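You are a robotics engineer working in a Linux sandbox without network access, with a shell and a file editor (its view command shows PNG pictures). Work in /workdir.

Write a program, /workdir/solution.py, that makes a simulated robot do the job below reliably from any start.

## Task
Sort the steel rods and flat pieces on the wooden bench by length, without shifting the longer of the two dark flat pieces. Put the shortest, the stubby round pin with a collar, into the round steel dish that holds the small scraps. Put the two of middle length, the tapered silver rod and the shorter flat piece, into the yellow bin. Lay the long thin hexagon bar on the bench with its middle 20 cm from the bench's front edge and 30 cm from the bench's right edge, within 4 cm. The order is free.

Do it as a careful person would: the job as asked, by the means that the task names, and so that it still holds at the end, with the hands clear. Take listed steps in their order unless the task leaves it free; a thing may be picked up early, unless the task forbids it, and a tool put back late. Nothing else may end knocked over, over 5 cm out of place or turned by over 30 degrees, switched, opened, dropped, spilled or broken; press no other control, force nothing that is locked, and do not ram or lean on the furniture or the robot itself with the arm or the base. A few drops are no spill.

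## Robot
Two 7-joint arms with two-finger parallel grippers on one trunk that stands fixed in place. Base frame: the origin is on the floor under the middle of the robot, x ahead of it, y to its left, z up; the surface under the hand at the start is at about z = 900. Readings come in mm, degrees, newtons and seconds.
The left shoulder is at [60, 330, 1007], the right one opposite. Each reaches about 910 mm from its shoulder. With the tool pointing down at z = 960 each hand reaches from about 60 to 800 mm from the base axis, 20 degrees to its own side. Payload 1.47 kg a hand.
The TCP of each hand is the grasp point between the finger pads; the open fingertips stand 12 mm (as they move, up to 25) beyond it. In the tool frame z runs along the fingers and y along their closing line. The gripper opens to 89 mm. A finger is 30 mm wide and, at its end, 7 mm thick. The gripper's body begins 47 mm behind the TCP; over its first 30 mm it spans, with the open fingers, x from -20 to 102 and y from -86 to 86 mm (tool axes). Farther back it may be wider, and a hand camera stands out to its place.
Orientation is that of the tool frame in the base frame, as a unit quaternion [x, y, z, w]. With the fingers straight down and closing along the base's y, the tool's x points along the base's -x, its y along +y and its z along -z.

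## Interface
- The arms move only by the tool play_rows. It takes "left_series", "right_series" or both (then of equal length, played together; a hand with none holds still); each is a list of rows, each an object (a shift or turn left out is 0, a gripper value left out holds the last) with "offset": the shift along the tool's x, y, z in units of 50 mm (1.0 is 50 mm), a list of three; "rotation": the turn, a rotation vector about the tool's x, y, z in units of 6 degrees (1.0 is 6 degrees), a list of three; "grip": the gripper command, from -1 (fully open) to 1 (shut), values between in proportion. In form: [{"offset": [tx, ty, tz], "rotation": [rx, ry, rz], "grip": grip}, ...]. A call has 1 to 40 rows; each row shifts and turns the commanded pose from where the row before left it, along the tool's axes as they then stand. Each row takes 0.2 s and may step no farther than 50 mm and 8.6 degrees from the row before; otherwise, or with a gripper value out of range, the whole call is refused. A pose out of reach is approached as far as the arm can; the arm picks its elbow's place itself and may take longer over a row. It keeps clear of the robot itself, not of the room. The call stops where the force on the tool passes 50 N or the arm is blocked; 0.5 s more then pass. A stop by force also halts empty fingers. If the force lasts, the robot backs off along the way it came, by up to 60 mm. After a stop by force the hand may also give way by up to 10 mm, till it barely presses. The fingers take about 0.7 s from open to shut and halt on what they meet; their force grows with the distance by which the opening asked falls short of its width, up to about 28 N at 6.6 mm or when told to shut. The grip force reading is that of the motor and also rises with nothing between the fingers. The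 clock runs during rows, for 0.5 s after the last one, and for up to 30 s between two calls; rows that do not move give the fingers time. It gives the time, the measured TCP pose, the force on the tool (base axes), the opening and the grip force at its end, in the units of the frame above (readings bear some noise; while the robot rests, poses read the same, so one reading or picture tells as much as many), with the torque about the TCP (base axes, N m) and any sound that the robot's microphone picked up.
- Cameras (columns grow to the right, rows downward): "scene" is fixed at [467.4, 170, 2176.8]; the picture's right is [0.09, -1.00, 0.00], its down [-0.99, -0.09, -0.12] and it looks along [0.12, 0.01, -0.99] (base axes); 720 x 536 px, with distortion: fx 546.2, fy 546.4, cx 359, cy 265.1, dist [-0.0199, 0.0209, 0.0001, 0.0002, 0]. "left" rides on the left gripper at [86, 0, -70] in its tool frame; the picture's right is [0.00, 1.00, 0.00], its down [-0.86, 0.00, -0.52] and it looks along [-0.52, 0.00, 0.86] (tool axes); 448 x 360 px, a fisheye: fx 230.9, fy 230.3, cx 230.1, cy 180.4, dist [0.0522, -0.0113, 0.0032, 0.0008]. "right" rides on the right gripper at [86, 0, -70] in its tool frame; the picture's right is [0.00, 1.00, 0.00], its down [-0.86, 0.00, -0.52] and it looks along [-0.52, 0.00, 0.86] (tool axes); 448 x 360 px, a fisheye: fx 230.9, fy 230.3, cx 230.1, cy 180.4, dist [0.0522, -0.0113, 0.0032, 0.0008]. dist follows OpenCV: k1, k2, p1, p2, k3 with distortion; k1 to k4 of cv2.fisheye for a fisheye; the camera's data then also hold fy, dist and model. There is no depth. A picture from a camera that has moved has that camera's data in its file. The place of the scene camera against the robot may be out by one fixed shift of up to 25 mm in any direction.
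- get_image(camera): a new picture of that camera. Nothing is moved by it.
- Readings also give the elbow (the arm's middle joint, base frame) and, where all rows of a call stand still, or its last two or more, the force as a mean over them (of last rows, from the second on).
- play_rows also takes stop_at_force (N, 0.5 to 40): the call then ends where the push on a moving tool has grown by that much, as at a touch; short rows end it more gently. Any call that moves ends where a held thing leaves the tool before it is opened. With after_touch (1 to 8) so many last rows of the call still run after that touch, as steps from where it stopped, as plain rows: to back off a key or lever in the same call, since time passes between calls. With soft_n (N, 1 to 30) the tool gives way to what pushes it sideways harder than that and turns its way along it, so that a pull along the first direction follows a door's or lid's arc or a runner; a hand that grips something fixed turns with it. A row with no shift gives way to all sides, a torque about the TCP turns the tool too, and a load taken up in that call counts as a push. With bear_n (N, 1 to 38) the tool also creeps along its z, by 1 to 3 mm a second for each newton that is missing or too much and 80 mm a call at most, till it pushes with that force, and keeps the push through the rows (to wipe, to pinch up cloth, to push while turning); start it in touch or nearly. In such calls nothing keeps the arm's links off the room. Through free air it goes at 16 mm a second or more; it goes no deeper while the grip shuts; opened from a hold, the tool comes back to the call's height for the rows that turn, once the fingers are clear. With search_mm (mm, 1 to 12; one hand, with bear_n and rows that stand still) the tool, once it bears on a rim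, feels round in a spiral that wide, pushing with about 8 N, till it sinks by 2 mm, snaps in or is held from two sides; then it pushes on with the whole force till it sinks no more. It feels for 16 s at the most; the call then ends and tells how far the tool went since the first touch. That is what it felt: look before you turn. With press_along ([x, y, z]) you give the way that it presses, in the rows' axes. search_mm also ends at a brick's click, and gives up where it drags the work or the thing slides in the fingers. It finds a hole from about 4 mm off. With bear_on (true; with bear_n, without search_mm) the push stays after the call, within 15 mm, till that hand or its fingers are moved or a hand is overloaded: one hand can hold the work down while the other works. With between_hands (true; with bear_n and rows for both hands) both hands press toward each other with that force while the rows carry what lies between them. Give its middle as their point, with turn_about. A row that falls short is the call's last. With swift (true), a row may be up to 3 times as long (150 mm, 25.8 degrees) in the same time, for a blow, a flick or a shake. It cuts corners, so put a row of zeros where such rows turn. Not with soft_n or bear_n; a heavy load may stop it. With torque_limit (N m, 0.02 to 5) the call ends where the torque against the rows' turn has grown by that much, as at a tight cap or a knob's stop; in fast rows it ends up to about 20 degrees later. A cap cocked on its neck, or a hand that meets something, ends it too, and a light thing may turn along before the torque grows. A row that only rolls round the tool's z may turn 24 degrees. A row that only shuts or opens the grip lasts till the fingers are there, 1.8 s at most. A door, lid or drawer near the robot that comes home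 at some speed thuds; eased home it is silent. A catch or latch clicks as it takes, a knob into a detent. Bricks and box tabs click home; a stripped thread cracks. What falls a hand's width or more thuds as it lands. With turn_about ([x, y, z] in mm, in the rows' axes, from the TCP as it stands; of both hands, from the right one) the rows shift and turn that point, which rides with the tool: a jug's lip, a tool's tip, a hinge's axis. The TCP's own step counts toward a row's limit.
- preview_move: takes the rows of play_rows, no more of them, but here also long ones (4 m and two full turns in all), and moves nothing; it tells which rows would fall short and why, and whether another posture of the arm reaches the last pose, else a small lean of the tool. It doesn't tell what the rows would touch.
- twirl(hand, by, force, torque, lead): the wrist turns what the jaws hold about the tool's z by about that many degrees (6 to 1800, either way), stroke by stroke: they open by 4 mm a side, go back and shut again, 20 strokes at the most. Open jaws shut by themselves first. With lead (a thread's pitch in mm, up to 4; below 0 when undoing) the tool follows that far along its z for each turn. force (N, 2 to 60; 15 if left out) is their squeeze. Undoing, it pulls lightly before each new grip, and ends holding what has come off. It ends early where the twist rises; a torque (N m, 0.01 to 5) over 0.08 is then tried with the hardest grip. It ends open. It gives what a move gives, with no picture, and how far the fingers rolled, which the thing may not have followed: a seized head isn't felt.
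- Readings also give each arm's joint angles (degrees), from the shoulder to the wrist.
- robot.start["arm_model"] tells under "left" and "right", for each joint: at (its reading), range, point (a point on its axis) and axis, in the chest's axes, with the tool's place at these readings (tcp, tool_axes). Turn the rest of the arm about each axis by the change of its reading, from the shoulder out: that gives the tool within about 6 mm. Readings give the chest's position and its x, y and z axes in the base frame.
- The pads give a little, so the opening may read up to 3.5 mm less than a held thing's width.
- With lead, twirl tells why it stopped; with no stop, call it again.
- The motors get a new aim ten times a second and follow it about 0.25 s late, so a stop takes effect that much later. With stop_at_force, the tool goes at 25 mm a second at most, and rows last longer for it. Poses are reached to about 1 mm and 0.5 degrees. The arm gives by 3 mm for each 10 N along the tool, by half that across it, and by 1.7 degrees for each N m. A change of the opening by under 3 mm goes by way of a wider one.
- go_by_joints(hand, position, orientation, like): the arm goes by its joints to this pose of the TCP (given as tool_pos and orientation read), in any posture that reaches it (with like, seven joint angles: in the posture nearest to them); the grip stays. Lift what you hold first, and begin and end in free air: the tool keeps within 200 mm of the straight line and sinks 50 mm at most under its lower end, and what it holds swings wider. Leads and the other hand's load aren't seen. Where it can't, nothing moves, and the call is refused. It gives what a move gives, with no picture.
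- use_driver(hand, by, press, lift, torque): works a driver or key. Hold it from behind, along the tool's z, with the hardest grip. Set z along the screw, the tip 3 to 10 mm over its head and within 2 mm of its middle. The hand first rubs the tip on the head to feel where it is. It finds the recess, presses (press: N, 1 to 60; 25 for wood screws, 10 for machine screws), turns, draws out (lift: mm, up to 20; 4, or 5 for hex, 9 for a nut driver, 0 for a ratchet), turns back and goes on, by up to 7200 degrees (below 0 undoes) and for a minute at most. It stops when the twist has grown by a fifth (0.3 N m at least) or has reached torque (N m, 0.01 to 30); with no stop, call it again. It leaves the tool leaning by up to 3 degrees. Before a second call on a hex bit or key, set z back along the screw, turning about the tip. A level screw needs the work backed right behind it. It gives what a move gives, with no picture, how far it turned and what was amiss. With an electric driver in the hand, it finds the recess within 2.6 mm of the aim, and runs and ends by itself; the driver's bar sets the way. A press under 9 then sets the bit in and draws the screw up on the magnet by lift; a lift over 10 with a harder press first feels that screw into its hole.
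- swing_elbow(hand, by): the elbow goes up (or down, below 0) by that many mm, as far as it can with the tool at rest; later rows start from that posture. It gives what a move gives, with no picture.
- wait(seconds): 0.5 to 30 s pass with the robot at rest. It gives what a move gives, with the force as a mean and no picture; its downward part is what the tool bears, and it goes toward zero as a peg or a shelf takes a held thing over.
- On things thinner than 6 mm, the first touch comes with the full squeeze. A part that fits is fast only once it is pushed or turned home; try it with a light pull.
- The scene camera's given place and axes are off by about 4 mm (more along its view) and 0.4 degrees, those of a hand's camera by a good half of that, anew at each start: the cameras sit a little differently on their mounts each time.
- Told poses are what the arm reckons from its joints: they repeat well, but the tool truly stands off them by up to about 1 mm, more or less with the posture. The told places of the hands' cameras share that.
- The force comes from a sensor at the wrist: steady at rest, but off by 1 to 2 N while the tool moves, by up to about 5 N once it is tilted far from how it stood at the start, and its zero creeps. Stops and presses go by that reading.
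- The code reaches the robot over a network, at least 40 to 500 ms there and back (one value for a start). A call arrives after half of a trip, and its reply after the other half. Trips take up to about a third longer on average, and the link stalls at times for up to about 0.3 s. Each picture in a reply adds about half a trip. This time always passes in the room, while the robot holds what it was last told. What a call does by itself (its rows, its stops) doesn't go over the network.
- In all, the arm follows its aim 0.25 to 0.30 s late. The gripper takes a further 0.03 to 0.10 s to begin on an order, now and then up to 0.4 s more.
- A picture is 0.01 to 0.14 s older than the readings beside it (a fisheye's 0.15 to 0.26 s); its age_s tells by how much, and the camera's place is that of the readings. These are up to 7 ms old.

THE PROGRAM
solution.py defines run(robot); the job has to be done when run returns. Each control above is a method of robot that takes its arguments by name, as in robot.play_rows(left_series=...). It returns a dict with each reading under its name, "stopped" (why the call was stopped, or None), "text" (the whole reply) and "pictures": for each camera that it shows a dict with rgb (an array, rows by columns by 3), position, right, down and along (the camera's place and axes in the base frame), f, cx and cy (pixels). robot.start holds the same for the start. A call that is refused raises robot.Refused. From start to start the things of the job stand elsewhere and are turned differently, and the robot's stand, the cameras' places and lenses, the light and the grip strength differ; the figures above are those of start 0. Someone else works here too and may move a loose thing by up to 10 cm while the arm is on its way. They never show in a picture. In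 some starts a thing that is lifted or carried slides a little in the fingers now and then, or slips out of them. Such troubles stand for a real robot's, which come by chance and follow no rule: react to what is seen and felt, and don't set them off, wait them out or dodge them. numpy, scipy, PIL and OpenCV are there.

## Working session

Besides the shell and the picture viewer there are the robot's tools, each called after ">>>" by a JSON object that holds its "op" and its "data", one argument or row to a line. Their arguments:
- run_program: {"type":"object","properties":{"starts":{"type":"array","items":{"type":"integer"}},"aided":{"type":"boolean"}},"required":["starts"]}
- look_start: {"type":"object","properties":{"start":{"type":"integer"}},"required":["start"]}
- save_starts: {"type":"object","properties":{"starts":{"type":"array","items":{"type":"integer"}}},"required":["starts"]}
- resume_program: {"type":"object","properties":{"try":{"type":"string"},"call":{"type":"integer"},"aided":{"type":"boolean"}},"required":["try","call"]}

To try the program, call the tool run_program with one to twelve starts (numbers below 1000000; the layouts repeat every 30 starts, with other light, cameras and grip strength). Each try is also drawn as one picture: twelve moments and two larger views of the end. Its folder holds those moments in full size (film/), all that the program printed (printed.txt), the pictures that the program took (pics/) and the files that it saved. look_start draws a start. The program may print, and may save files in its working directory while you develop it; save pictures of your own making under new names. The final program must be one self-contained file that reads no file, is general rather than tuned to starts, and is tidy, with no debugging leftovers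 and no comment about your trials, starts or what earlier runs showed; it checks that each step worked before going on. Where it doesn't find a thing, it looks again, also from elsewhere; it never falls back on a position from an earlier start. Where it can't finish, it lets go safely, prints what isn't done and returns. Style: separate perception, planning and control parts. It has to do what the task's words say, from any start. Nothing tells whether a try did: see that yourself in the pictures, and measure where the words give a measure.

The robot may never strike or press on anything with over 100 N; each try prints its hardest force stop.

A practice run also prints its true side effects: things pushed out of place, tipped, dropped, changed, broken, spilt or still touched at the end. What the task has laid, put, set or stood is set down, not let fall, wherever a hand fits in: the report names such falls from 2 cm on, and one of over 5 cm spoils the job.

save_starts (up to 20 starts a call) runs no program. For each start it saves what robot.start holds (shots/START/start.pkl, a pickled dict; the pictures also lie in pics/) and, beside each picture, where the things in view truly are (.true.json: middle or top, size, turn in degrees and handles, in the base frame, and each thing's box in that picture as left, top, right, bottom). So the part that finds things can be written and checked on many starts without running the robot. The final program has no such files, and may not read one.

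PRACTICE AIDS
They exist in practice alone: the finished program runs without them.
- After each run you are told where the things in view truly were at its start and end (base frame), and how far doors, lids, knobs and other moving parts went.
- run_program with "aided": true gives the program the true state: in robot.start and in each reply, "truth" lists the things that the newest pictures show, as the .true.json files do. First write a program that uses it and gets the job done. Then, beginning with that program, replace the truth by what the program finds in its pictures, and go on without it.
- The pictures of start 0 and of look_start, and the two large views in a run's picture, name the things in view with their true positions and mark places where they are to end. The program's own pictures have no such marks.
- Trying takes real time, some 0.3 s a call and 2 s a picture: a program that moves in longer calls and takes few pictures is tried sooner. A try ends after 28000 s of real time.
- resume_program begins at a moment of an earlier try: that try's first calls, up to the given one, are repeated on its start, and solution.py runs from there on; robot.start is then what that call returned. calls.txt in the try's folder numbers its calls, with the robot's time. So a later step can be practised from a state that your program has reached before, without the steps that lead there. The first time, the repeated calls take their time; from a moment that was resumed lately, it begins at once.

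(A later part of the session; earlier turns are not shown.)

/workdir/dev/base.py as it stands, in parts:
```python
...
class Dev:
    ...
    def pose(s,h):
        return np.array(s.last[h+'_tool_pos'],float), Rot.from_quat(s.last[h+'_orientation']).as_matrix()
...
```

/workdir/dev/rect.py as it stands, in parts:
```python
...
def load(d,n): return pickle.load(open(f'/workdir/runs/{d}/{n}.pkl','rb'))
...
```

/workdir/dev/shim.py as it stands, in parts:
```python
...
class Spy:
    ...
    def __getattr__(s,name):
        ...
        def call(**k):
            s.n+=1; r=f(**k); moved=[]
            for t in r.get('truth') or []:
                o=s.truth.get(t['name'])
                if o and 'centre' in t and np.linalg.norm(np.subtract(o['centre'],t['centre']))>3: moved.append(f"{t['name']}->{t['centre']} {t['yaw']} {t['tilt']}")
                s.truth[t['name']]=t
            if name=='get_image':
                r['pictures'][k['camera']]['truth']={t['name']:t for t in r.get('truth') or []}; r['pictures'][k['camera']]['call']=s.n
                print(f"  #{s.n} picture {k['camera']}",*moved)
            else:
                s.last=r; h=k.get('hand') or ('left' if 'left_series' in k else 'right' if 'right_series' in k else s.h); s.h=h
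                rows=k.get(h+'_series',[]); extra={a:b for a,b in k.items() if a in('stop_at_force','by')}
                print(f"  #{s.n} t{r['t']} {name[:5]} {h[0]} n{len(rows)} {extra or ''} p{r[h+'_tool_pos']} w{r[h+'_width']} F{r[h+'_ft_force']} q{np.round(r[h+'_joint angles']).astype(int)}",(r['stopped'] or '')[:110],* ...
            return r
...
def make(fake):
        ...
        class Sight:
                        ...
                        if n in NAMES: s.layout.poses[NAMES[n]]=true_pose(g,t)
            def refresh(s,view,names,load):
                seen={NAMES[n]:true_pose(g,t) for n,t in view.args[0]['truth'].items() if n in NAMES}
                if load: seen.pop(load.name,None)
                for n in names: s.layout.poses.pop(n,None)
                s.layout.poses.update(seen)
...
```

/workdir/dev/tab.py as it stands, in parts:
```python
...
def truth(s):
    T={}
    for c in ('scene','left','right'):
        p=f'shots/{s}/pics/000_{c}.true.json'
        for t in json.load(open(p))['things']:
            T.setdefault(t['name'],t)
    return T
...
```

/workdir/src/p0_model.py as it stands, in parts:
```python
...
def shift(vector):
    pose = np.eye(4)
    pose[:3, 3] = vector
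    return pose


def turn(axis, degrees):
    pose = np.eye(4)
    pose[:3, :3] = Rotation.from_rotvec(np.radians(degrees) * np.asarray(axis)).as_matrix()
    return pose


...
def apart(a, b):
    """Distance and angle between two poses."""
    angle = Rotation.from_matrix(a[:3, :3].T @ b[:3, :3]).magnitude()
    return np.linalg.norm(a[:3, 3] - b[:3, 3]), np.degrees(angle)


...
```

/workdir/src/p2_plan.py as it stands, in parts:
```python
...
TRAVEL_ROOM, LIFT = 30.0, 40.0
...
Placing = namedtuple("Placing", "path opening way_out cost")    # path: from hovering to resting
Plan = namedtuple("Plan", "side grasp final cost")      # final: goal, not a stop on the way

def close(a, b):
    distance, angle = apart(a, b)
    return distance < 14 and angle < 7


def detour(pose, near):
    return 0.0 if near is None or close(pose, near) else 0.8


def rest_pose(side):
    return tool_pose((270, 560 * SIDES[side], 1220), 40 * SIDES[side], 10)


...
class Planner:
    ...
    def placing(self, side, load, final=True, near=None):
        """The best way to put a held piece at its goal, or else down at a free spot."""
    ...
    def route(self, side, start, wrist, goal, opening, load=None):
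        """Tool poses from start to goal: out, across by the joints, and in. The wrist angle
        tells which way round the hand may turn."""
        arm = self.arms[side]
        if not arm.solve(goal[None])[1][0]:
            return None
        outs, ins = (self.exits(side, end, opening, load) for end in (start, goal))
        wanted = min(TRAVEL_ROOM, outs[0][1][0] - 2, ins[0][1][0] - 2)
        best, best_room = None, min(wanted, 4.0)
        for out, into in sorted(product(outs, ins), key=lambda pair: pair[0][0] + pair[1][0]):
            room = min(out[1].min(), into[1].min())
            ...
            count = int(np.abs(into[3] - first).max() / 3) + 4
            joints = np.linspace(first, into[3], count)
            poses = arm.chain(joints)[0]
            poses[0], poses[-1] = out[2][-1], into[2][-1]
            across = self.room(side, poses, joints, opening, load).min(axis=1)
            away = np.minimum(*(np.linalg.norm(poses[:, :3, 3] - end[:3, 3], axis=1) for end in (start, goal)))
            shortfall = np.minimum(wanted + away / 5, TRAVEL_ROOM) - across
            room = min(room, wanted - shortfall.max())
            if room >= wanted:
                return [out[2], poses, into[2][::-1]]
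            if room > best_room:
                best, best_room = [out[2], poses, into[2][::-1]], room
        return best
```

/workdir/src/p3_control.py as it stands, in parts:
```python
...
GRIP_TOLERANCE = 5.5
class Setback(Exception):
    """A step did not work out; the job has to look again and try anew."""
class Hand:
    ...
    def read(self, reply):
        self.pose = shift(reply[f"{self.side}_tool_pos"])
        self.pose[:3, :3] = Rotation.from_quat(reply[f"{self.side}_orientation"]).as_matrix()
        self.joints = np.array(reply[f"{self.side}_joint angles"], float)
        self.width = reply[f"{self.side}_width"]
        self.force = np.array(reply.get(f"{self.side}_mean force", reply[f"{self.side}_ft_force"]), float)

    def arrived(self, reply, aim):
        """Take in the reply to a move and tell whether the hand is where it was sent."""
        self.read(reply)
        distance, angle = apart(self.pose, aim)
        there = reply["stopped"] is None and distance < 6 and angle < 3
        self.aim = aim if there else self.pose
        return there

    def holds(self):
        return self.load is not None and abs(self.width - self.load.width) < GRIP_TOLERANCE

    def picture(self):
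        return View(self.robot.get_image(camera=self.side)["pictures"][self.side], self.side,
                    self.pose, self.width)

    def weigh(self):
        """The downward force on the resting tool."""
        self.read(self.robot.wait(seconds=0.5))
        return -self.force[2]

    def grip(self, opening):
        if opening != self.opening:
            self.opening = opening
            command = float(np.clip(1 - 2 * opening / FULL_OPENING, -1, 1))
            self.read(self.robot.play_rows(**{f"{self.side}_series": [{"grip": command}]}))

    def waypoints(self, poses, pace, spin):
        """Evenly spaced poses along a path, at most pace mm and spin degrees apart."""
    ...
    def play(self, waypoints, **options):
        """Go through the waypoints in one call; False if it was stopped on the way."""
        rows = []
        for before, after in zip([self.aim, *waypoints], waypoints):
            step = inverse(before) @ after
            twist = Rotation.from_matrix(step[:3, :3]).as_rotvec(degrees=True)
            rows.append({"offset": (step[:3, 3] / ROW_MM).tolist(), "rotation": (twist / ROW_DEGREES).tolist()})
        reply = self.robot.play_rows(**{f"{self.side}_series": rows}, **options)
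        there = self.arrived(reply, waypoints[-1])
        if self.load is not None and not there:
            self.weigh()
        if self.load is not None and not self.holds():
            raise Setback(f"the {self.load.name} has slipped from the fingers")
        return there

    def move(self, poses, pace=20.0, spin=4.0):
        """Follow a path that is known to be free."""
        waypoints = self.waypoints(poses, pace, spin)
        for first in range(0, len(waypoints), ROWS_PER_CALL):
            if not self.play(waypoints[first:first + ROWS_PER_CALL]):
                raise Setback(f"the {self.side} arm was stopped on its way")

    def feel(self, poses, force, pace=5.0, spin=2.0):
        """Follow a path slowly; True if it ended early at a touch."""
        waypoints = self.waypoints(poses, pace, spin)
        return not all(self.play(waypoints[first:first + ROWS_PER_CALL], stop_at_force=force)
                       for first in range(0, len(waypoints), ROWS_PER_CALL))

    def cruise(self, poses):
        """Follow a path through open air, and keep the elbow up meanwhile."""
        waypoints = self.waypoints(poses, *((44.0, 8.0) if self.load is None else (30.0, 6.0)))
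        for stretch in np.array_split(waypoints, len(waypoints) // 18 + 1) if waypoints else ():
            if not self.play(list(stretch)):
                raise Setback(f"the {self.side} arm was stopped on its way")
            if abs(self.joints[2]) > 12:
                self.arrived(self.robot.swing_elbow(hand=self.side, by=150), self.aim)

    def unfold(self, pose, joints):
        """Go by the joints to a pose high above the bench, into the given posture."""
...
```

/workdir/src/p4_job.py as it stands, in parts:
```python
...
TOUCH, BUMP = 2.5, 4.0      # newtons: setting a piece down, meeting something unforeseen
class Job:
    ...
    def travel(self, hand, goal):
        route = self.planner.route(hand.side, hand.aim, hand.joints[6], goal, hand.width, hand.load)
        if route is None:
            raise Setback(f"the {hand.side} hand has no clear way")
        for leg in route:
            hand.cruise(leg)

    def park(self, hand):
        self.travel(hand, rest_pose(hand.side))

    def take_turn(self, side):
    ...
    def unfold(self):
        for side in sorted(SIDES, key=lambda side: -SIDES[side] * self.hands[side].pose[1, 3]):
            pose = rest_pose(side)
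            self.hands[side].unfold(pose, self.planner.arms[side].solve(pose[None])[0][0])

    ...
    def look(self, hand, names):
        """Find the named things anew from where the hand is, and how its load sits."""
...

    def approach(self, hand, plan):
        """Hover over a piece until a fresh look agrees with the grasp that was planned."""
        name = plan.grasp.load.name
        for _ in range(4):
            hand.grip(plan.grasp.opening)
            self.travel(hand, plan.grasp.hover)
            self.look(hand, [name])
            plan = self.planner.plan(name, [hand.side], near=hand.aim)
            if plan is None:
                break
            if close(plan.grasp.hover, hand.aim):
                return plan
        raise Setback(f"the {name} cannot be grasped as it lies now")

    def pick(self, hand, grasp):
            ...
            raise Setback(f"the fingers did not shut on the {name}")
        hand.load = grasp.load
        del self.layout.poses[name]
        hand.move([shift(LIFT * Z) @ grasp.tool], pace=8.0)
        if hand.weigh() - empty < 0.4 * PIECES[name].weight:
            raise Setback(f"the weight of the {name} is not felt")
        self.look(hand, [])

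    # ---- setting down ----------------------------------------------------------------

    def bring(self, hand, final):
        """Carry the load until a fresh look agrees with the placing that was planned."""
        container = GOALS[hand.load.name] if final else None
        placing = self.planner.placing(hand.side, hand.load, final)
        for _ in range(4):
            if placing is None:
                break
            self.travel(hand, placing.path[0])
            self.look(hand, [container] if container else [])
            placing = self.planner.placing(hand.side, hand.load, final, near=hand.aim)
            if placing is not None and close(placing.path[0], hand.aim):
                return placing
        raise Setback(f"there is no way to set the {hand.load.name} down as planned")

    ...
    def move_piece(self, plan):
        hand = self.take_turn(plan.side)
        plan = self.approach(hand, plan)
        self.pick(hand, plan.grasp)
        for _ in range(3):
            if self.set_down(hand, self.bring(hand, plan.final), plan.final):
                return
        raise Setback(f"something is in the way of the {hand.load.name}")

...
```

```bash
cd /workdir && sed -e 's/steel offcut->[^s]*//g' runs/006_start0/printed.txt | cut -c1-200 | sed -n 1,175p
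```

```text
  #1 t4.0 go_by r n0  p[269.9, -559.7, 1219.5] w88.7 F[-0.1, -0.5, 0.3] q[-46 -33  -1 107   1  96  -8] 
  #2 t7.5 go_by l n0  p[269.3, 559.8, 1220.0] w88.7 F[0.1, 0.1, 0.1] q[-47 -33  -1 107   1  96  -8] 
  #3 t11.0 play_ l n11  p[342.2, 151.0, 1200.4] w88.7 F[0.3, 0.7, 0.1] q[-18 -53  27 121  25  82  -6] 
  #4 t12.6 swing l n0 {'by': 150} p[342.8, 151.3, 1200.1] w88.7 F[0.0, 0.3, 0.0] q[ 21 -43  10 122   0  76  17] 
  #5 picture left
  #6 t15.7 play_ l n8  p[341.9, 452.4, 1200.2] w88.7 F[0.3, 0.1, 0.0] q[  7 -52 -17 125 -14  80   2] 
  #7 t17.2 swing l n0 {'by': 150} p[342.0, 452.3, 1200.2] w88.7 F[0.1, 0.2, 0.2] q[-22 -48  -4 125   4  78 -16] 
  #8 picture left
  #9 t19.6 play_ l n5  p[269.0, 559.8, 1219.6] w88.7 F[0.1, 0.2, 0.3] q[-34 -34  -9 107  -4  96  -2] 
  #10 t22.6 play_ r n10  p[343.0, -169.5, 1199.5] w88.7 F[0.3, -0.6, 0.1] q[-19 -54  26 122  25  83  -8] 
  #11 t24.3 swing r n0 {'by': 150} p[343.3, -169.6, 1199.7] w88.7 F[0.1, -0.5, 0.1] q[ 27 -44   5 123  -5  77  20] 
  #12 picture right
  #13 t28.0 play_ r n7  p[343.5, -460.4, 1200.1] w88.7 F[0.2, 0.0, 0.2] q[ 14 -53 -20 124 -20  82   6] 
  #14 t29.4 swing r n0 {'by': 150} p[343.7, -460.2, 1200.1] w88.7 F[0.5, -0.5, 0.3] q[ -4 -49 -13 124  -8  78  -5] 
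  #15 picture right
  #16 t33.6 play_ r n9  p[674.1, -418.7, 1111.1] w88.7 F[0.4, -0.4, -0.3] q[  8   1 -17 110   7  29 -10] 
  #17 t34.7 swing r n0 {'by': 150} p[674.3, -419.2, 1111.0] w88.7 F[0.1, -0.6, 0.0] q[  8   1 -17 110   7  30 -10] 
  #18 picture right
  #19 t37.9 play_ r n7  p[673.9, -142.8, 1111.9] w88.7 F[0.3, -0.4, 0.1] q[ 23   5  -4 104 -13  32  19] 
  #20 picture right
  #21 t43.2 play_ r n16  p[270.6, -559.6, 1219.8] w88.7 F[0.1, -0.4, -0.1] q[ -5 -38 -22 106 -17  99  11] 
  #22 t44.4 swing r n0 {'by': 150} p[270.5, -559.7, 1219.6] w88.7 F[-0.1, -0.5, 0.1] q[-11 -36 -20 106 -14  98   8] 
  #23 t47.7 play_ l n11  p[674.1, 448.6, 1111.2] w88.7 F[0.1, 0.6, 0.2] q[-14   2   2 108   8  30 -12]  
  #24 picture left 
  #25 t51.5 play_ l n7  p[674.4, 163.8, 1111.6] w88.7 F[-0.2, 0.0, 0.2] q[  3   4  13 106 -13  31  18]  
  #26 t52.6 swing l n0 {'by': 150} p[674.2, 164.2, 1111.7] w88.7 F[0.0, 0.1, 0.2] q[  3   4  13 106 -13  31  18]  
  #27 picture left 
PLAN collared pin left final 2.62 tilt 40
  #28 t57.0 play_ l n1  p[674.1, 162.9, 1111.6] w58.1 F[0.1, 0.3, 0.1] q[  3   4  13 106 -13  32  18]  
  #29 t59.0 play_ l n5  p[503.1, 259.4, 1038.5] w58.1 F[-0.1, 0.3, -0.2] q[ -5 -29  18 146 -24  30  51]  
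  #30 t60.1 swing l n0 {'by': 150} p[504.3, 259.4, 1039.8] w58.1 F[-0.1, 0.0, 0.2] q[ -5 -28  18 145 -24  30  51]  
  #31 t61.1 play_ l n1  p[503.8, 258.7, 1005.4] w58.1 F[0.0, 0.5, 0.1] q[ -8 -26  21 149 -28  24  56]  
  #32 t62.2 swing l n0 {'by': 150} p[504.0, 258.9, 1004.7] w58.1 F[0.0, 0.1, 0.2] q[ -8 -26  21 149 -28  24  56]  
  #33 picture left 
  #34 t64.4 wait l n0  p[504.0, 258.9, 1004.7] w58.1 F[0.1, 0.5, 0.1] q[ -8 -26  21 149 -28  24  56]  
  #35 t68.6 play_ l n17 {'stop_at_force': 4.0} p[552.6, 275.8, 943.9] w58.1 F[0.2, 0.3, 0.0] q[-26 -10  32 143 -52  14  74]  
  #36 t70.0 play_ l n1  p[552.3, 276.0, 943.8] w23.5 F[-0.2, 0.3, 0.0] q[-26 -10  32 143 -52  15  74]  
  #37 t72.0 play_ l n6  p[552.5, 275.8, 983.7] w23.5 F[0.1, 0.2, -4.7] q[-18 -15  26 142 -37  19  61]  locating pin->[565.0, 280.0, 995.0] 102.0 0 
  #38 t73.2 wait l n0  p[552.6, 275.7, 983.2] w23.5 F[0.2, 0.3, -4.2] q[-18 -15  26 142 -37  19  61]  
  #39 picture left 
    in hand off [-0.1  0.   1.4] tilt 0
  #40 t76.9 play_ l n7  p[737.3, 315.5, 1000.3] w23.5 F[0.1, 0.3, -4.3] q[-21  18  23 107 -19  16  14]  locating pin->[751.0, 315.0, 1012.0] 82.0 0 
  #41 t78.0 swing l n0 {'by': 150} p[737.3, 315.5, 1000.3] w23.5 F[0.0, 0.3, -4.3] q[-21  18  23 107 -19  16  14]  
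  #42 picture left 
    in hand off [0.8 0.3 1. ] tilt 0
  #43 t84.3 play_ l n25 {'stop_at_force': 4.0} p[852.0, 312.2, 974.6] w23.5 F[0.1, 0.4, -4.3] q[-11  43  18  73 -22  26  13]  locating pin->[865.0, 311.0, 986.0] 81.0 0 
  #44 t88.0 play_ l n22 {'stop_at_force': 2.5} p[852.1, 313.1, 957.9] w23.5 F[0.7, 0.3, -2.9] q[-11  44  17  75 -23  24  14] stopped in row 15 (left hand): the force on the tool changed by as much as 
  #45 t89.3 wait l n0  p[852.1, 313.1, 957.9] w23.5 F[0.4, 0.2, -2.8] q[-11  44  17  75 -23  24  14]  
  #46 t91.4 play_ l n1  p[853.0, 313.1, 956.9] w27.2 F[0.2, 0.1, -0.1] q[-11  44  17  74 -23  24  13]  
  #47 t92.6 play_ l n1  p[853.0, 313.1, 956.9] w58.5 F[0.0, 0.0, 0.0] q[-11  44  17  74 -23  24  13]  
  #48 t96.0 play_ l n12  p[739.2, 315.7, 999.2] w58.5 F[0.1, 0.2, 0.1] q[-19  18  21 107 -18  16  13]  
  #49 picture left 
PLAN shorter flat piece left final 4.07 tilt 0
  #50 t99.6 play_ l n1  p[739.3, 315.6, 999.1] w56.1 F[0.0, 0.1, 0.0] q[-19  18  21 107 -18  16  13]  
  #51 t103.2 play_ l n13  p[553.8, 96.1, 994.8] w56.1 F[0.0, 0.2, 0.4] q[-15  19  48  95 -15  72 -55]  
  #52 t104.5 swing l n0 {'by': 150} p[553.9, 96.0, 994.3] w56.1 F[0.0, 0.1, -0.1] q[ -1  16  30  95  -8  72 -59]  
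  #53 picture left 
  #54 t106.9 wait l n0  p[553.9, 95.9, 994.3] w56.1 F[-0.4, 0.0, -0.1] q[ -1  16  30  95  -8  72 -59]  
  #55 t110.5 play_ l n14 {'stop_at_force': 4.0} p[553.8, 96.0, 929.9] w56.1 F[-0.2, -0.1, 0.3] q[  0  18  29 102 -10  62 -58]  sawn flat bar->[468.0, 78.0, 911.0] -78.0 3 
  #56 t111.9 play_ l n1  p[553.9, 96.0, 930.3] w0.0 F[0.0, -0.1, 0.3] q[  0  18  29 102 -10  62 -58]  
  #57 t113.5 play_ l n1  p[553.8, 96.0, 930.2] w56.1 F[0.1, 0.1, 0.1] q[  0  18  29 102 -10  62 -58]  
  #58 t115.0 play_ l n4  p[553.8, 95.8, 994.5] w56.1 F[-0.3, 0.1, -0.2] q[ -1  16  30  95  -8  72 -59]  
Trying again: the fingers did not shut on the shorter flat piece.
  #59 t116.7 play_ l n1  p[553.9, 95.6, 995.4] w88.7 F[-0.2, 0.2, -0.1] q[  0  16  30  95  -8  72 -59]  
  #60 t119.7 play_ l n10  p[379.1, 101.3, 1200.2] w88.7 F[0.1, 0.0, -0.2] q[ -1 -37  26 116  12  73   9] 
  #61 t121.2 swing l n0 {'by': 150} p[379.1, 102.5, 1200.6] w88.7 F[0.4, 0.1, -0.2] q[ 32 -32   7 116  -6  73  24] 
  #62 picture left
  #63 t124.5 play_ l n8  p[376.9, 405.3, 1199.8] w88.7 F[-0.2, -0.1, 0.0] q[ 17 -48 -17 123 -16  79   8] 
  #64 t125.7 swing l n0 {'by': 150} p[377.2, 405.3, 1200.3] w88.7 F[-0.1, 0.1, 0.0] q[ 11 -47 -14 124 -12  77   4] 
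  #65 picture left
  #66 t128.1 play_ l n5  p[270.3, 559.7, 1220.9] w88.7 F[0.0, 0.1, 0.5] q[ -4 -38 -23 106 -17  99  12] 
  #67 t129.8 swing l n0 {'by': 150} p[270.3, 559.4, 1220.0] w88.7 F[-0.3, 0.0, 0.3] q[-46 -33  -1 107   1  96  -8] 
  #68 t132.8 play_ r n9  p[377.8, -216.5, 1197.9] w88.7 F[0.3, -0.3, 0.1] q[ 11 -43   8 123   1  75  10] 
  #69 picture right
  #70 t135.8 play_ r n7  p[378.3, -510.7, 1200.0] w88.7 F[-0.2, 0.3, 0.1] q[ -1 -40 -20 119 -10  74  -7] 
  #71 t137.1 swing r n0 {'by': 150} p[378.7, -510.2, 1199.5] w88.7 F[0.0, -0.6, -0.1] q[-12 -38 -14 120  -4  73 -12] 
  #72 picture right
  #73 t140.3 play_ r n8  p[635.4, -370.3, 1108.9] w88.7 F[0.1, -0.6, 0.6] q[  0  -8  -4 119   2  29  -4] 
  #74 picture right
  #75 t144.2 play_ r n7  p[635.2, -95.8, 1107.4] w88.7 F[0.1, -0.1, 0.0] q[ 11   2  13 109 -18  32  26] 
  #76 t145.3 swing r n0 {'by': 150} p[635.2, -95.8, 1107.4] w88.7 F[0.1, -0.2, 0.2] q[ 11   2  13 108 -18  32  26] 
  #77 picture right
  #78 t150.7 play_ r n16  p[271.5, -560.8, 1219.0] w88.7 F[-0.1, -0.4, -0.1] q[-17 -35 -17 107 -11  97   6] 
  #79 t152.0 swing r n0 {'by': 150} p[271.2, -560.1, 1219.0] w88.7 F[-0.2, -0.5, -0.1] q[-33 -33  -9 107  -5  96  -1] 
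  #80 t155.0 play_ l n10  p[634.9, 497.2, 1110.8] w88.7 F[-0.4, 0.1, -0.2] q[-27  -3   9 114  14  31 -19]  
  #81 picture left 
  #82 t158.0 play_ l n7  p[634.8, 211.7, 1110.4] w88.7 F[0.0, 0.4, 0.0] q[-14  -6  26 117  -5  29  11]  
  #83 t159.1 swing l n0 {'by': 150} p[634.9, 211.5, 1110.7] w88.7 F[0.0, 0.0, -0.2] q[-14  -6  26 117  -5  29  11]  
  #84 picture left 
PLAN shorter flat piece left final 4.02 tilt 0
  #85 t162.9 play_ l n1  p[634.9, 211.5, 1110.7] w56.1 F[-0.2, 0.0, 0.2] q[-14  -6  26 117  -5  29  11]  
  #86 t166.1 play_ l n11  p[471.6, 64.9, 994.2] w56.1 F[0.1, 0.2, 0.0] q[ -1   4  34 109  -2  68 -44]  
  #87 t167.2 swing l n0 {'by': 150} p[471.8, 64.9, 994.3] w56.1 F[-0.1, 0.5, 0.0] q[ -1   4  34 109  -2  68 -44] 
  #88 picture left
  #89 t169.7 wait l n0  p[471.8, 64.9, 994.3] w56.1 F[-0.1, 0.3, 0.0] q[ -1   4  34 109  -2  68 -44] 
  #90 t173.3 play_ l n14 {'stop_at_force': 4.0} p[471.2, 64.6, 929.4] w56.1 F[-0.5, 0.0, -0.1] q[ -6   8  40 116  -6  58 -41] 
  #91 t174.7 play_ l n1  p[471.3, 65.0, 930.4] w29.9 F[0.1, 0.0, 0.4] q[ -6   8  40 116  -6  58 -41] 
  #92 t176.7 play_ l n6  p[471.7, 64.6, 970.1] w29.9 F[0.1, 0.4, -5.3] q[ -6   5  40 112  -3  64 -42]  sawn flat bar->[468.0, 78.0, 951.0] -78.0 3
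  #93 t177.9 wait l n0  p[471.5, 64.6, 969.7] w29.9 F[-0.1, 0.1, -5.3] q[ -6   5  40 112  -3  64 -42] 
  #94 picture left
    in hand off [0.1 0.7 1.7] tilt 3
  #95 t181.7 play_ l n12  p[603.3, 328.3, 1056.6] w29.9 F[0.0, -0.3, -5.3] q[-18   4  21 100  -9  66  -1]  sawn flat bar->[594.0, 332.0, 1035.0] -8.0 10 
  #96 t182.8 swing l n0 {'by': 150} p[603.1, 328.6, 1056.6] w29.9 F[-0.5, 0.1, -5.2] q[-18   4  21 100  -9  66  -1]  
  #97 t186.6 play_ l n11  p[564.0, 611.4, 1144.8] w29.9 F[-0.3, 0.5, -5.3] q[-29   5   5  89 -14  67  37]  sawn flat bar->[561.0, 607.0, 1121.0] 58.0 20 
  #98 t188.5 play_ l n2  p[563.5, 612.5, 1109.4] w29.9 F[0.1, 0.1, -4.9] q[-29   4   4  96 -14  62  38]  sawn flat bar->[561.0, 608.0, 1086.0] 58.0 20
  #99 picture left
    in hand off [-0.9  0.3  1.6] tilt 20
  #100 t196.9 play_ l n36 {'stop_at_force': 4.0} p[567.4, 618.3, 936.5] w29.9 F[-0.4, 0.3, -5.1] q[-37  22   9  95  -6  62  32]  sawn flat bar->[561.0, 608.0, 916.0] 58.0 1 
  #101 t199.1 play_ l n15 {'stop_at_force': 2.5} p[567.9, 618.7, 929.6] w29.9 F[-0.2, -0.2, -4.4] q[-37  22   9  95  -6  61  32] stopped in row 7 (left hand): the force on the tool changed by as much 
  #102 t200.4 wait l n0  p[568.1, 618.9, 929.7] w29.9 F[-0.3, 0.3, -5.2] q[-37  22   9  95  -6  61  32]  
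  #103 t201.6 play_ l n1  p[567.7, 618.5, 930.2] w33.7 F[-0.2, 0.1, 0.1] q[-37  22   9  96  -6  61  32]  
  #104 t202.5 play_ l n1  p[567.6, 618.5, 929.9] w37.7 F[-0.1, 0.2, 0.1] q[-37  22   9  96  -6  61  32]  
  #105 t206.3 play_ l n15  p[565.8, 617.6, 1098.9] w37.7 F[-0.1, 0.5, -0.4] q[-35  21   8  69  -4  88  31]  
  #106 picture left
PLAN tapered rod left final 1.75 tilt 7
  #107 t209.0 play_ l n1  p[566.0, 617.2, 1099.0] w57.5 F[-0.1, 0.1, 0.2] q[-35  21   8  69  -4  88  31] 
  #108 t212.1 play_ l n10  p[317.3, 334.3, 995.4] w57.5 F[0.1, 0.2, -0.5] q[-28 -46  16 148  18  80  66] 
  #109 t213.3 swing l n0 {'by': 150} p[317.4, 334.1, 996.2] w57.5 F[-0.2, 0.0, -0.1] q[-18 -45   8 148  13  78  72] 
  #110 picture left
  #111 t215.3 wait l n0  p[317.4, 334.1, 996.4] w57.5 F[-0.2, 0.3, -0.4] q[-18 -45   8 148  13  78  72] 
  #112 t218.9 play_ l n14 {'stop_at_force': 4.0} p[318.1, 334.3, 930.9] w57.5 F[-0.2, 0.3, -0.1] q[-18 -42  10 158  15  66  70] 
  #113 t220.8 play_ l n1  p[318.1, 334.4, 931.1] w32.0 F[-0.2, 0.1, 0.1] q[-18 -42  10 158  15  66  70] 
  #114 t222.8 play_ l n6  p[318.0, 334.5, 971.4] w32.0 F[-0.2, 0.1, -5.5] q[-18 -44   9 152  14  74  71]  drift pin->[320.0, 375.0, 954.0] 87.0 0
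  #115 t224.0 wait l n0  p[317.9, 334.4, 970.9] w32.0 F[-0.1, 0.0, -5.6] q[-18 -44   9 152  14  74  71] 
  #116 picture left
    in hand off [ 0.8 -0.1 -0.5] tilt 0
  #117 t228.1 play_ l n14  p[538.9, 574.1, 1148.7] w32.0 F[-0.4, -0.2, -5.1] q[-27  25  -3  53   5 108  30]  drift pin->[561.0, 608.0, 1132.0] 58.0 0
  #118 t229.5 play_ l n3  p[538.8, 573.6, 1079.8] w32.0 F[-0.6, 0.4, -4.2] q[-26  18  -3  74   5  94  29]  drift pin->[560.0, 608.0, 1063.0] 58.0 0 
  #119 picture left 
    in hand off [ 0.6 -0.3  0.7] tilt 0
  #120 t235.3 play_ l n23 {'stop_at_force': 4.0} p[539.9, 574.1, 967.1] w32.0 F[0.0, 0.1, -5.5] q[-25  18  -4  93   5  75  28]  drift pin->[561.0, 608.0, 950.0] 58.0 0 
  #121 t239.7 play_ l n25 {'stop_at_force': 2.5} p[540.7, 574.0, 945.2] w32.0 F[0.0, 0.2, -5.0] q[-25  19  -4  95   5  72  27] stopped in row 18 (left hand): the force on the tool changed by as much a
  #122 t240.9 wait l n0  p[540.8, 574.1, 945.4] w32.0 F[0.0, 0.2, -5.1] q[-25  19  -4  95   5  72  27]  
  #123 t242.1 play_ l n1  p[540.2, 574.2, 945.1] w36.4 F[0.2, 0.0, -0.2] q[-25  19  -4  95   5  72  27]  
  #124 t243.6 play_ l n1  p[540.1, 574.2, 944.9] w40.5 F[0.0, 0.1, -0.1] q[-25  19  -4  95   5  72  27]  
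  #125 t246.6 play_ l n11  p[538.9, 574.7, 1067.1] w40.5 F[-0.2, 0.1, -0.2] q[-25  18  -4  77   5  92  28]  
  #126 picture left 
PLAN hexagon bar right final 0.0 tilt 0
  #127 t250.9 play_ l n8  p[268.7, 560.2, 1218.8] w40.5 F[-0.3, 0.5, -0.1] q[-31 -34 -10 107  -6  96  -1] 
  #128 t253.1 play_ r n1  p[270.3, -560.5, 1219.3] w47.9 F[0.0, -0.6, 0.2] q[-33 -33  -9 107  -5  96  -1] 
  #129 t256.9 play_ r n14  p[502.5, -134.2, 990.1] w47.9 F[-0.1, -0.7, 0.5] q[  1   2  23 111  -1  68   3] 
  #130 t257.9 swing r n0 {'by': 150} p[502.2, -134.2, 989.9] w47.9 F[-0.2, -0.3, 0.3] q[  1   2  23 111  -1  68   3] 
  #131 picture right
  #132 t259.6 wait r n0  p[502.3, -134.2, 989.9] w47.9 F[-0.2, -0.3, 0.2] q[  1   2  23 111  -1  68   3] 
  #133 t263.2 play_ r n14 {'stop_at_force': 4.0} p[501.8, -134.2, 925.9] w47.9 F[-0.1, -0.4, 0.2] q[  1   6  23 118  -2  57   4] 
  #134 t264.6 play_ r n1  p[501.7, -133.9, 926.3] w22.1 F[-0.6, 0.9, 0.1] q[  1   6  23 118  -3  58   4] 
  #135 t266.6 play_ r n6  p[501.9, -134.9, 965.9] w22.1 F[-0.2, -0.3, -9.8] q[  1   3  23 114  -1  64   3]  hexagon bar->[502.0, -134.0, 949.0] -158.0 0
  #136 t267.8 wait r n0  p[501.8, -135.0, 965.6] w22.1 F[0.1, -0.4, -10.5] q[  1   3  23 114  -1  64   3] 
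  #137 picture right
    in hand off [-0.3 -1.2 -0.4] tilt 0
  #138 t271.6 play_ r n12  p[504.8, -194.5, 968.5] w22.1 F[0.1, -0.5, -10.1] q[ -1  -1  18 117   0  64  65]  hexagon bar->[505.0, -194.0, 952.0] 131.0 0
  #139 t272.6 swing r n0 {'by': 150} p[505.0, -194.7, 968.9] w22.1 F[-0.4, -0.5, -10.2] q[ -1  -1  18 117   0  64  66] 
  #140 t275.8 play_ r n12  p[500.6, -252.3, 970.6] w22.1 F[-0.1, -0.3, -10.4] q[ -6  -4  15 121   1  64 129]  hexagon bar->[500.0, -252.0, 954.0] 60.0 1
  #141 t276.9 swing r n0 {'by': 150} p[500.5, -252.0, 970.3] w22.1 F[0.0, -0.2, -10.4] q[ -6  -4  15 121   1  64 129] 
  #142 picture right
    in hand off [0.2 0.3 0.3] tilt 1
  #143 t279.7 play_ r n8 {'stop_at_force': 4.0} p[499.5, -252.2, 934.9] w22.1 F[0.0, -0.5, -10.3] q[ -6  -2  15 125   1  58 130]  hexagon bar->[499.0, -252.0, 918.0] 60.0 1
  #144 t282.2 play_ r n17 {'stop_at_force': 2.5} p[499.9, -252.1, 926.5] w21.8 F[0.5, 0.1, -9.8] q[ -6  -2  15 126   1  56 129] stopped in row 9 (right hand): the force on the tool changed by as much 
  #145 t283.4 wait r n0  p[499.9, -251.8, 926.5] w22.1 F[-0.1, -0.8, -9.3] q[ -6  -2  15 126   1  56 130] 
  #146 t284.6 play_ r n1  p[500.1, -251.6, 926.9] w26.5 F[-0.3, -0.1, 0.4] q[ -5  -2  16 126   0  56 130] 
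  #147 t285.8 play_ r n1  p[500.0, -251.7, 926.7] w42.5 F[-0.1, -0.5, 0.2] q[ -5  -2  16 126   0  56 130] 
  #148 t287.8 play_ r n6  p[499.8, -249.0, 991.3] w42.5 F[-0.2, -0.4, 0.0] q[ -5  -5  15 119   1  66 129] 
  #149 picture right
  #150 t291.6 play_ r n12  p[268.2, -557.2, 1221.9] w42.5 F[0.5, -0.6, -0.2] q[-12 -37 -19 107 -14  98   8] 
  #151 t292.8 swing r n0 {'by': 150} p[268.8, -556.9, 1222.5] w42.5 F[0.0, -0.4, 0.2] q[-22 -35 -14 107 -10  97   4] 
  #152 t295.0 play_ l n1  p[268.5, 560.5, 1218.6] w88.7 F[-0.1, 0.3, -0.1] q[-31 -34 -10 107  -6  96  -1] 
  #153 t297.8 play_ l n9  p[317.2, 198.9, 1199.3] w88.7 F[0.0, 0.5, 0.0] q[ -5 -55  17 126  15  82  -1] 
  #154 t299.2 swing l n0 {'by': 150} p[317.4, 199.5, 1199.6] w88.7 F[-0.1, 0.6, 0.0] q[ 20 -51   7 126  -1  80  15] 
  #155 picture left
  #156 t302.8 play_ l n8  p[317.1, 500.0, 1199.3] w88.7 F[0.0, 0.2, -0.4] q[  5 -54 -21 124 -18  82   0] 
  #157 t304.4 swing l n0 {'by': 150} p[317.4, 499.0, 1199.3] w88.7 F[0.2, 0.1, -0.2] q[-30 -47  -6 125   5  79 -22] 
  #158 picture left
  #159 t306.6 play_ l n4  p[268.6, 560.5, 1219.6] w88.7 F[0.0, 0.3, -0.2] q[-40 -33  -5 107  -2  96  -5] 
  #160 t307.9 play_ r n1  p[268.7, -557.0, 1222.6] w88.7 F[0.0, -0.6, 0.1] q[-22 -35 -14 107 -10  97   4] 
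  #161 t311.4 play_ r n12  p[317.1, -120.1, 1198.9] w88.7 F[-0.5, -1.0, 0.9] q[  6 -48  22 122  11  78  10] 
```

View /workdir/runs/006_start0/film.png

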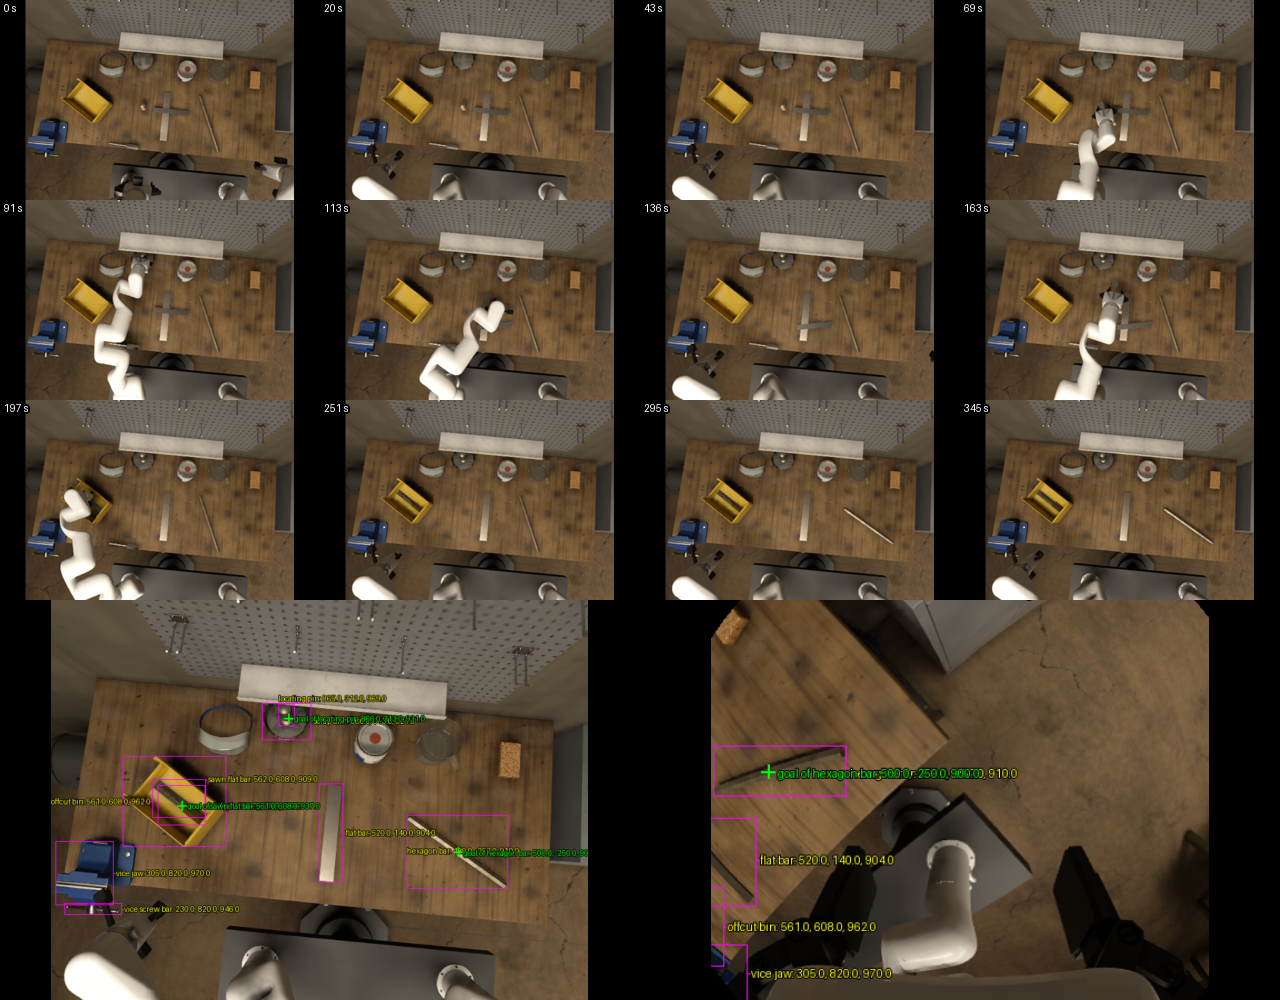

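```bash
cd /workdir && python - <<'E'
p='src/p3_control.py'; s=open(p).read()
a=s.index("    def cruise(")
s=s[:a]+'''    def swing(self, pose, joints):
        """Go by the joints to a pose in open air, into the given posture."""
        orientation = Rotation.from_matrix(pose[:3, :3]).as_quat().tolist()
        try:
            reply = self.robot.go_by_joints(hand=self.side, position=pose[:3, 3].tolist(),
                                            orientation=orientation, like=joints.tolist())
        except self.robot.Refused:
            return self.move([pose], pace=30.0, spin=6.0)
        if not self.arrived(reply, pose):
            raise Setback(f"the {self.side} arm was stopped on its way")

    def follow(self, route):
        """Travel along a route; its joint motion goes in short stretches that cannot stray."""
        self.move(route.out, pace=30.0)
        if not close(route.across[-1], self.aim) or abs(self.joints[2]) > 12:
            stretch = 14 if self.load is None else 8
            for part in np.array_split(range(len(route.joints)), len(route.joints) // stretch + 1):
                self.swing(route.across[part[-1]], route.joints[part[-1]])
        self.move(route.into, pace=30.0)


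'''
s=s.replace('''        self.aim = aim if there else self.pose
        return there
''','''        self.aim = aim if there else self.pose
        if self.load is not None and not there:
            self.weigh()
        if self.load is not None and not self.holds():
            raise Setback(f"the {self.load.name} has slipped from the fingers")
        return there
''')
s=s.replace('''        reply = self.robot.play_rows(**{f"{self.side}_series": rows}, **options)
        there = self.arrived(reply, waypoints[-1])
        if self.load is not None and not there:
            self.weigh()
        if self.load is not None and not self.holds():
            raise Setback(f"the {self.load.name} has slipped from the fingers")
        return there
''','''        return self.arrived(self.robot.play_rows(**{f"{self.side}_series": rows}, **options), waypoints[-1])
''')
open(p,'w').write(s)

p='src/p2_plan.py'; s=open(p).read()
s=s.replace('''Plan = namedtuple(''','''Route = namedtuple("Route", "out across joints into")   # straight out, across by the joints, straight in
Plan = namedtuple(''')
s=s.replace('''    return 0.0 if near is None or close(pose, near) else 0.8
''','''    if near is None or close(pose, near):
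        return 0.0
    return 0.8 + apart(pose, near)[1] / 300
''')
s=s.replace('''        """Tool poses from start to goal: out, across by the joints, and in. The wrist angle
        tells which way round the hand may turn."""''','''        """A clear route between two tool poses. The wrist angle tells which way round the hand
        may turn."""''')
s=s.replace('''            if room >= wanted:
                return [out[2], poses, into[2][::-1]]
            if room > best_room:
                best, best_room = [out[2], poses, into[2][::-1]], room
''','''            route = Route(out[2], poses, joints, into[2][::-1])
            if room >= wanted:
                return route
            if room > best_room:
                best, best_room = route, room
''')
open(p,'w').write(s)

p='src/p4_job.py'; s=open(p).read()
s=s.replace('''        for leg in route:
            hand.cruise(leg)
''','''        hand.follow(route)
''')
s=s.replace('''        self.travel(hand, rest_pose(hand.side))
''','''        if not close(hand.aim, rest_pose(hand.side)):
            self.travel(hand, rest_pose(hand.side))
''')
s=s.replace("self.hands[side].unfold(pose,","self.hands[side].swing(pose,")
a=s.index("    def approach("); b=s.index("    # ---- setting down")
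s=s[:a]+'''    def grasp(self, hand, grasp):
        """Reach round a piece and shut the fingers on it; False, back at the hover pose, if it
        is not there as planned."""
        name = grasp.load.name
        expected = self.layout.poses[name]
        if not hand.feel([grasp.hover, grasp.tool], BUMP):
            self.sight.refresh(hand.picture(), [name])
            seen = self.layout.poses.setdefault(name, expected)
            if apart(seen, expected)[0] < 7:
                hand.grip(0.0)
                if abs(hand.width - grasp.load.width) < GRIP_TOLERANCE:
                    return True
                hand.grip(grasp.opening)
        hand.move([grasp.hover], pace=12.0)
        return False

    def lift(self, hand, load):
        empty = hand.weigh()
        hand.load = load
        del self.layout.poses[load.name]
        hand.move([shift(LIFT * Z) @ hand.aim], pace=8.0)
        if hand.weigh() - empty < 0.4 * PIECES[load.name].weight:
            raise Setback(f"the weight of the {load.name} is not felt")
        self.look(hand, [])

    def pick_up(self, hand, plan):
        """Hover over a piece until a fresh look agrees with the plan, then take it up."""
        name = plan.grasp.load.name
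        for _ in range(5):
            hand.grip(plan.grasp.opening)
            self.travel(hand, plan.grasp.hover)
            self.look(hand, [name])
            plan = self.planner.plan(name, [hand.side], near=hand.aim)
            if plan is None:
                break
            hand.grip(plan.grasp.opening)
            if close(plan.grasp.hover, hand.aim) and self.grasp(hand, plan.grasp):
                self.lift(hand, plan.grasp.load)
                return plan
        raise Setback(f"the {name} could not be grasped")

'''+s[b:]
s=s.replace('''        plan = self.approach(hand, plan)
        self.pick(hand, plan.grasp)
''','''        plan = self.pick_up(hand, plan)
''')
s=s.replace("placing = self.planner.placing(hand.side, hand.load, final)\n","placing = self.planner.placing(hand.side, hand.load, final, near=hand.aim)\n")
open(p,'w').write(s)

p='dev/shim.py'; s=open(p).read()
s=s.replace('''                o=s.truth.get(t['name'])
''','''                if t['name']=='steel offcut':
                    key=t['name']+str(min(range(4),key=lambda i:np.linalg.norm(np.subtract(s.truth['steel offcut%d'%i]['centre'],t['centre'])) if 'steel offcut%d'%i in s.truth else 22))
                    t=dict(t,name=key)
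                o=s.truth.get(t['name'])
''')
s=s.replace("def refresh(s,view,names,load):","def refresh(s,view,names,load=None):")
s=s.replace("r['pictures'][k['camera']]['call']=s.n","r['pictures'][k['camera']]['call']=s.n; r['pictures'][k['camera']]['things']=r.get('truth')")
open(p,'w').write(s)
E
```

```text
(no output)
```

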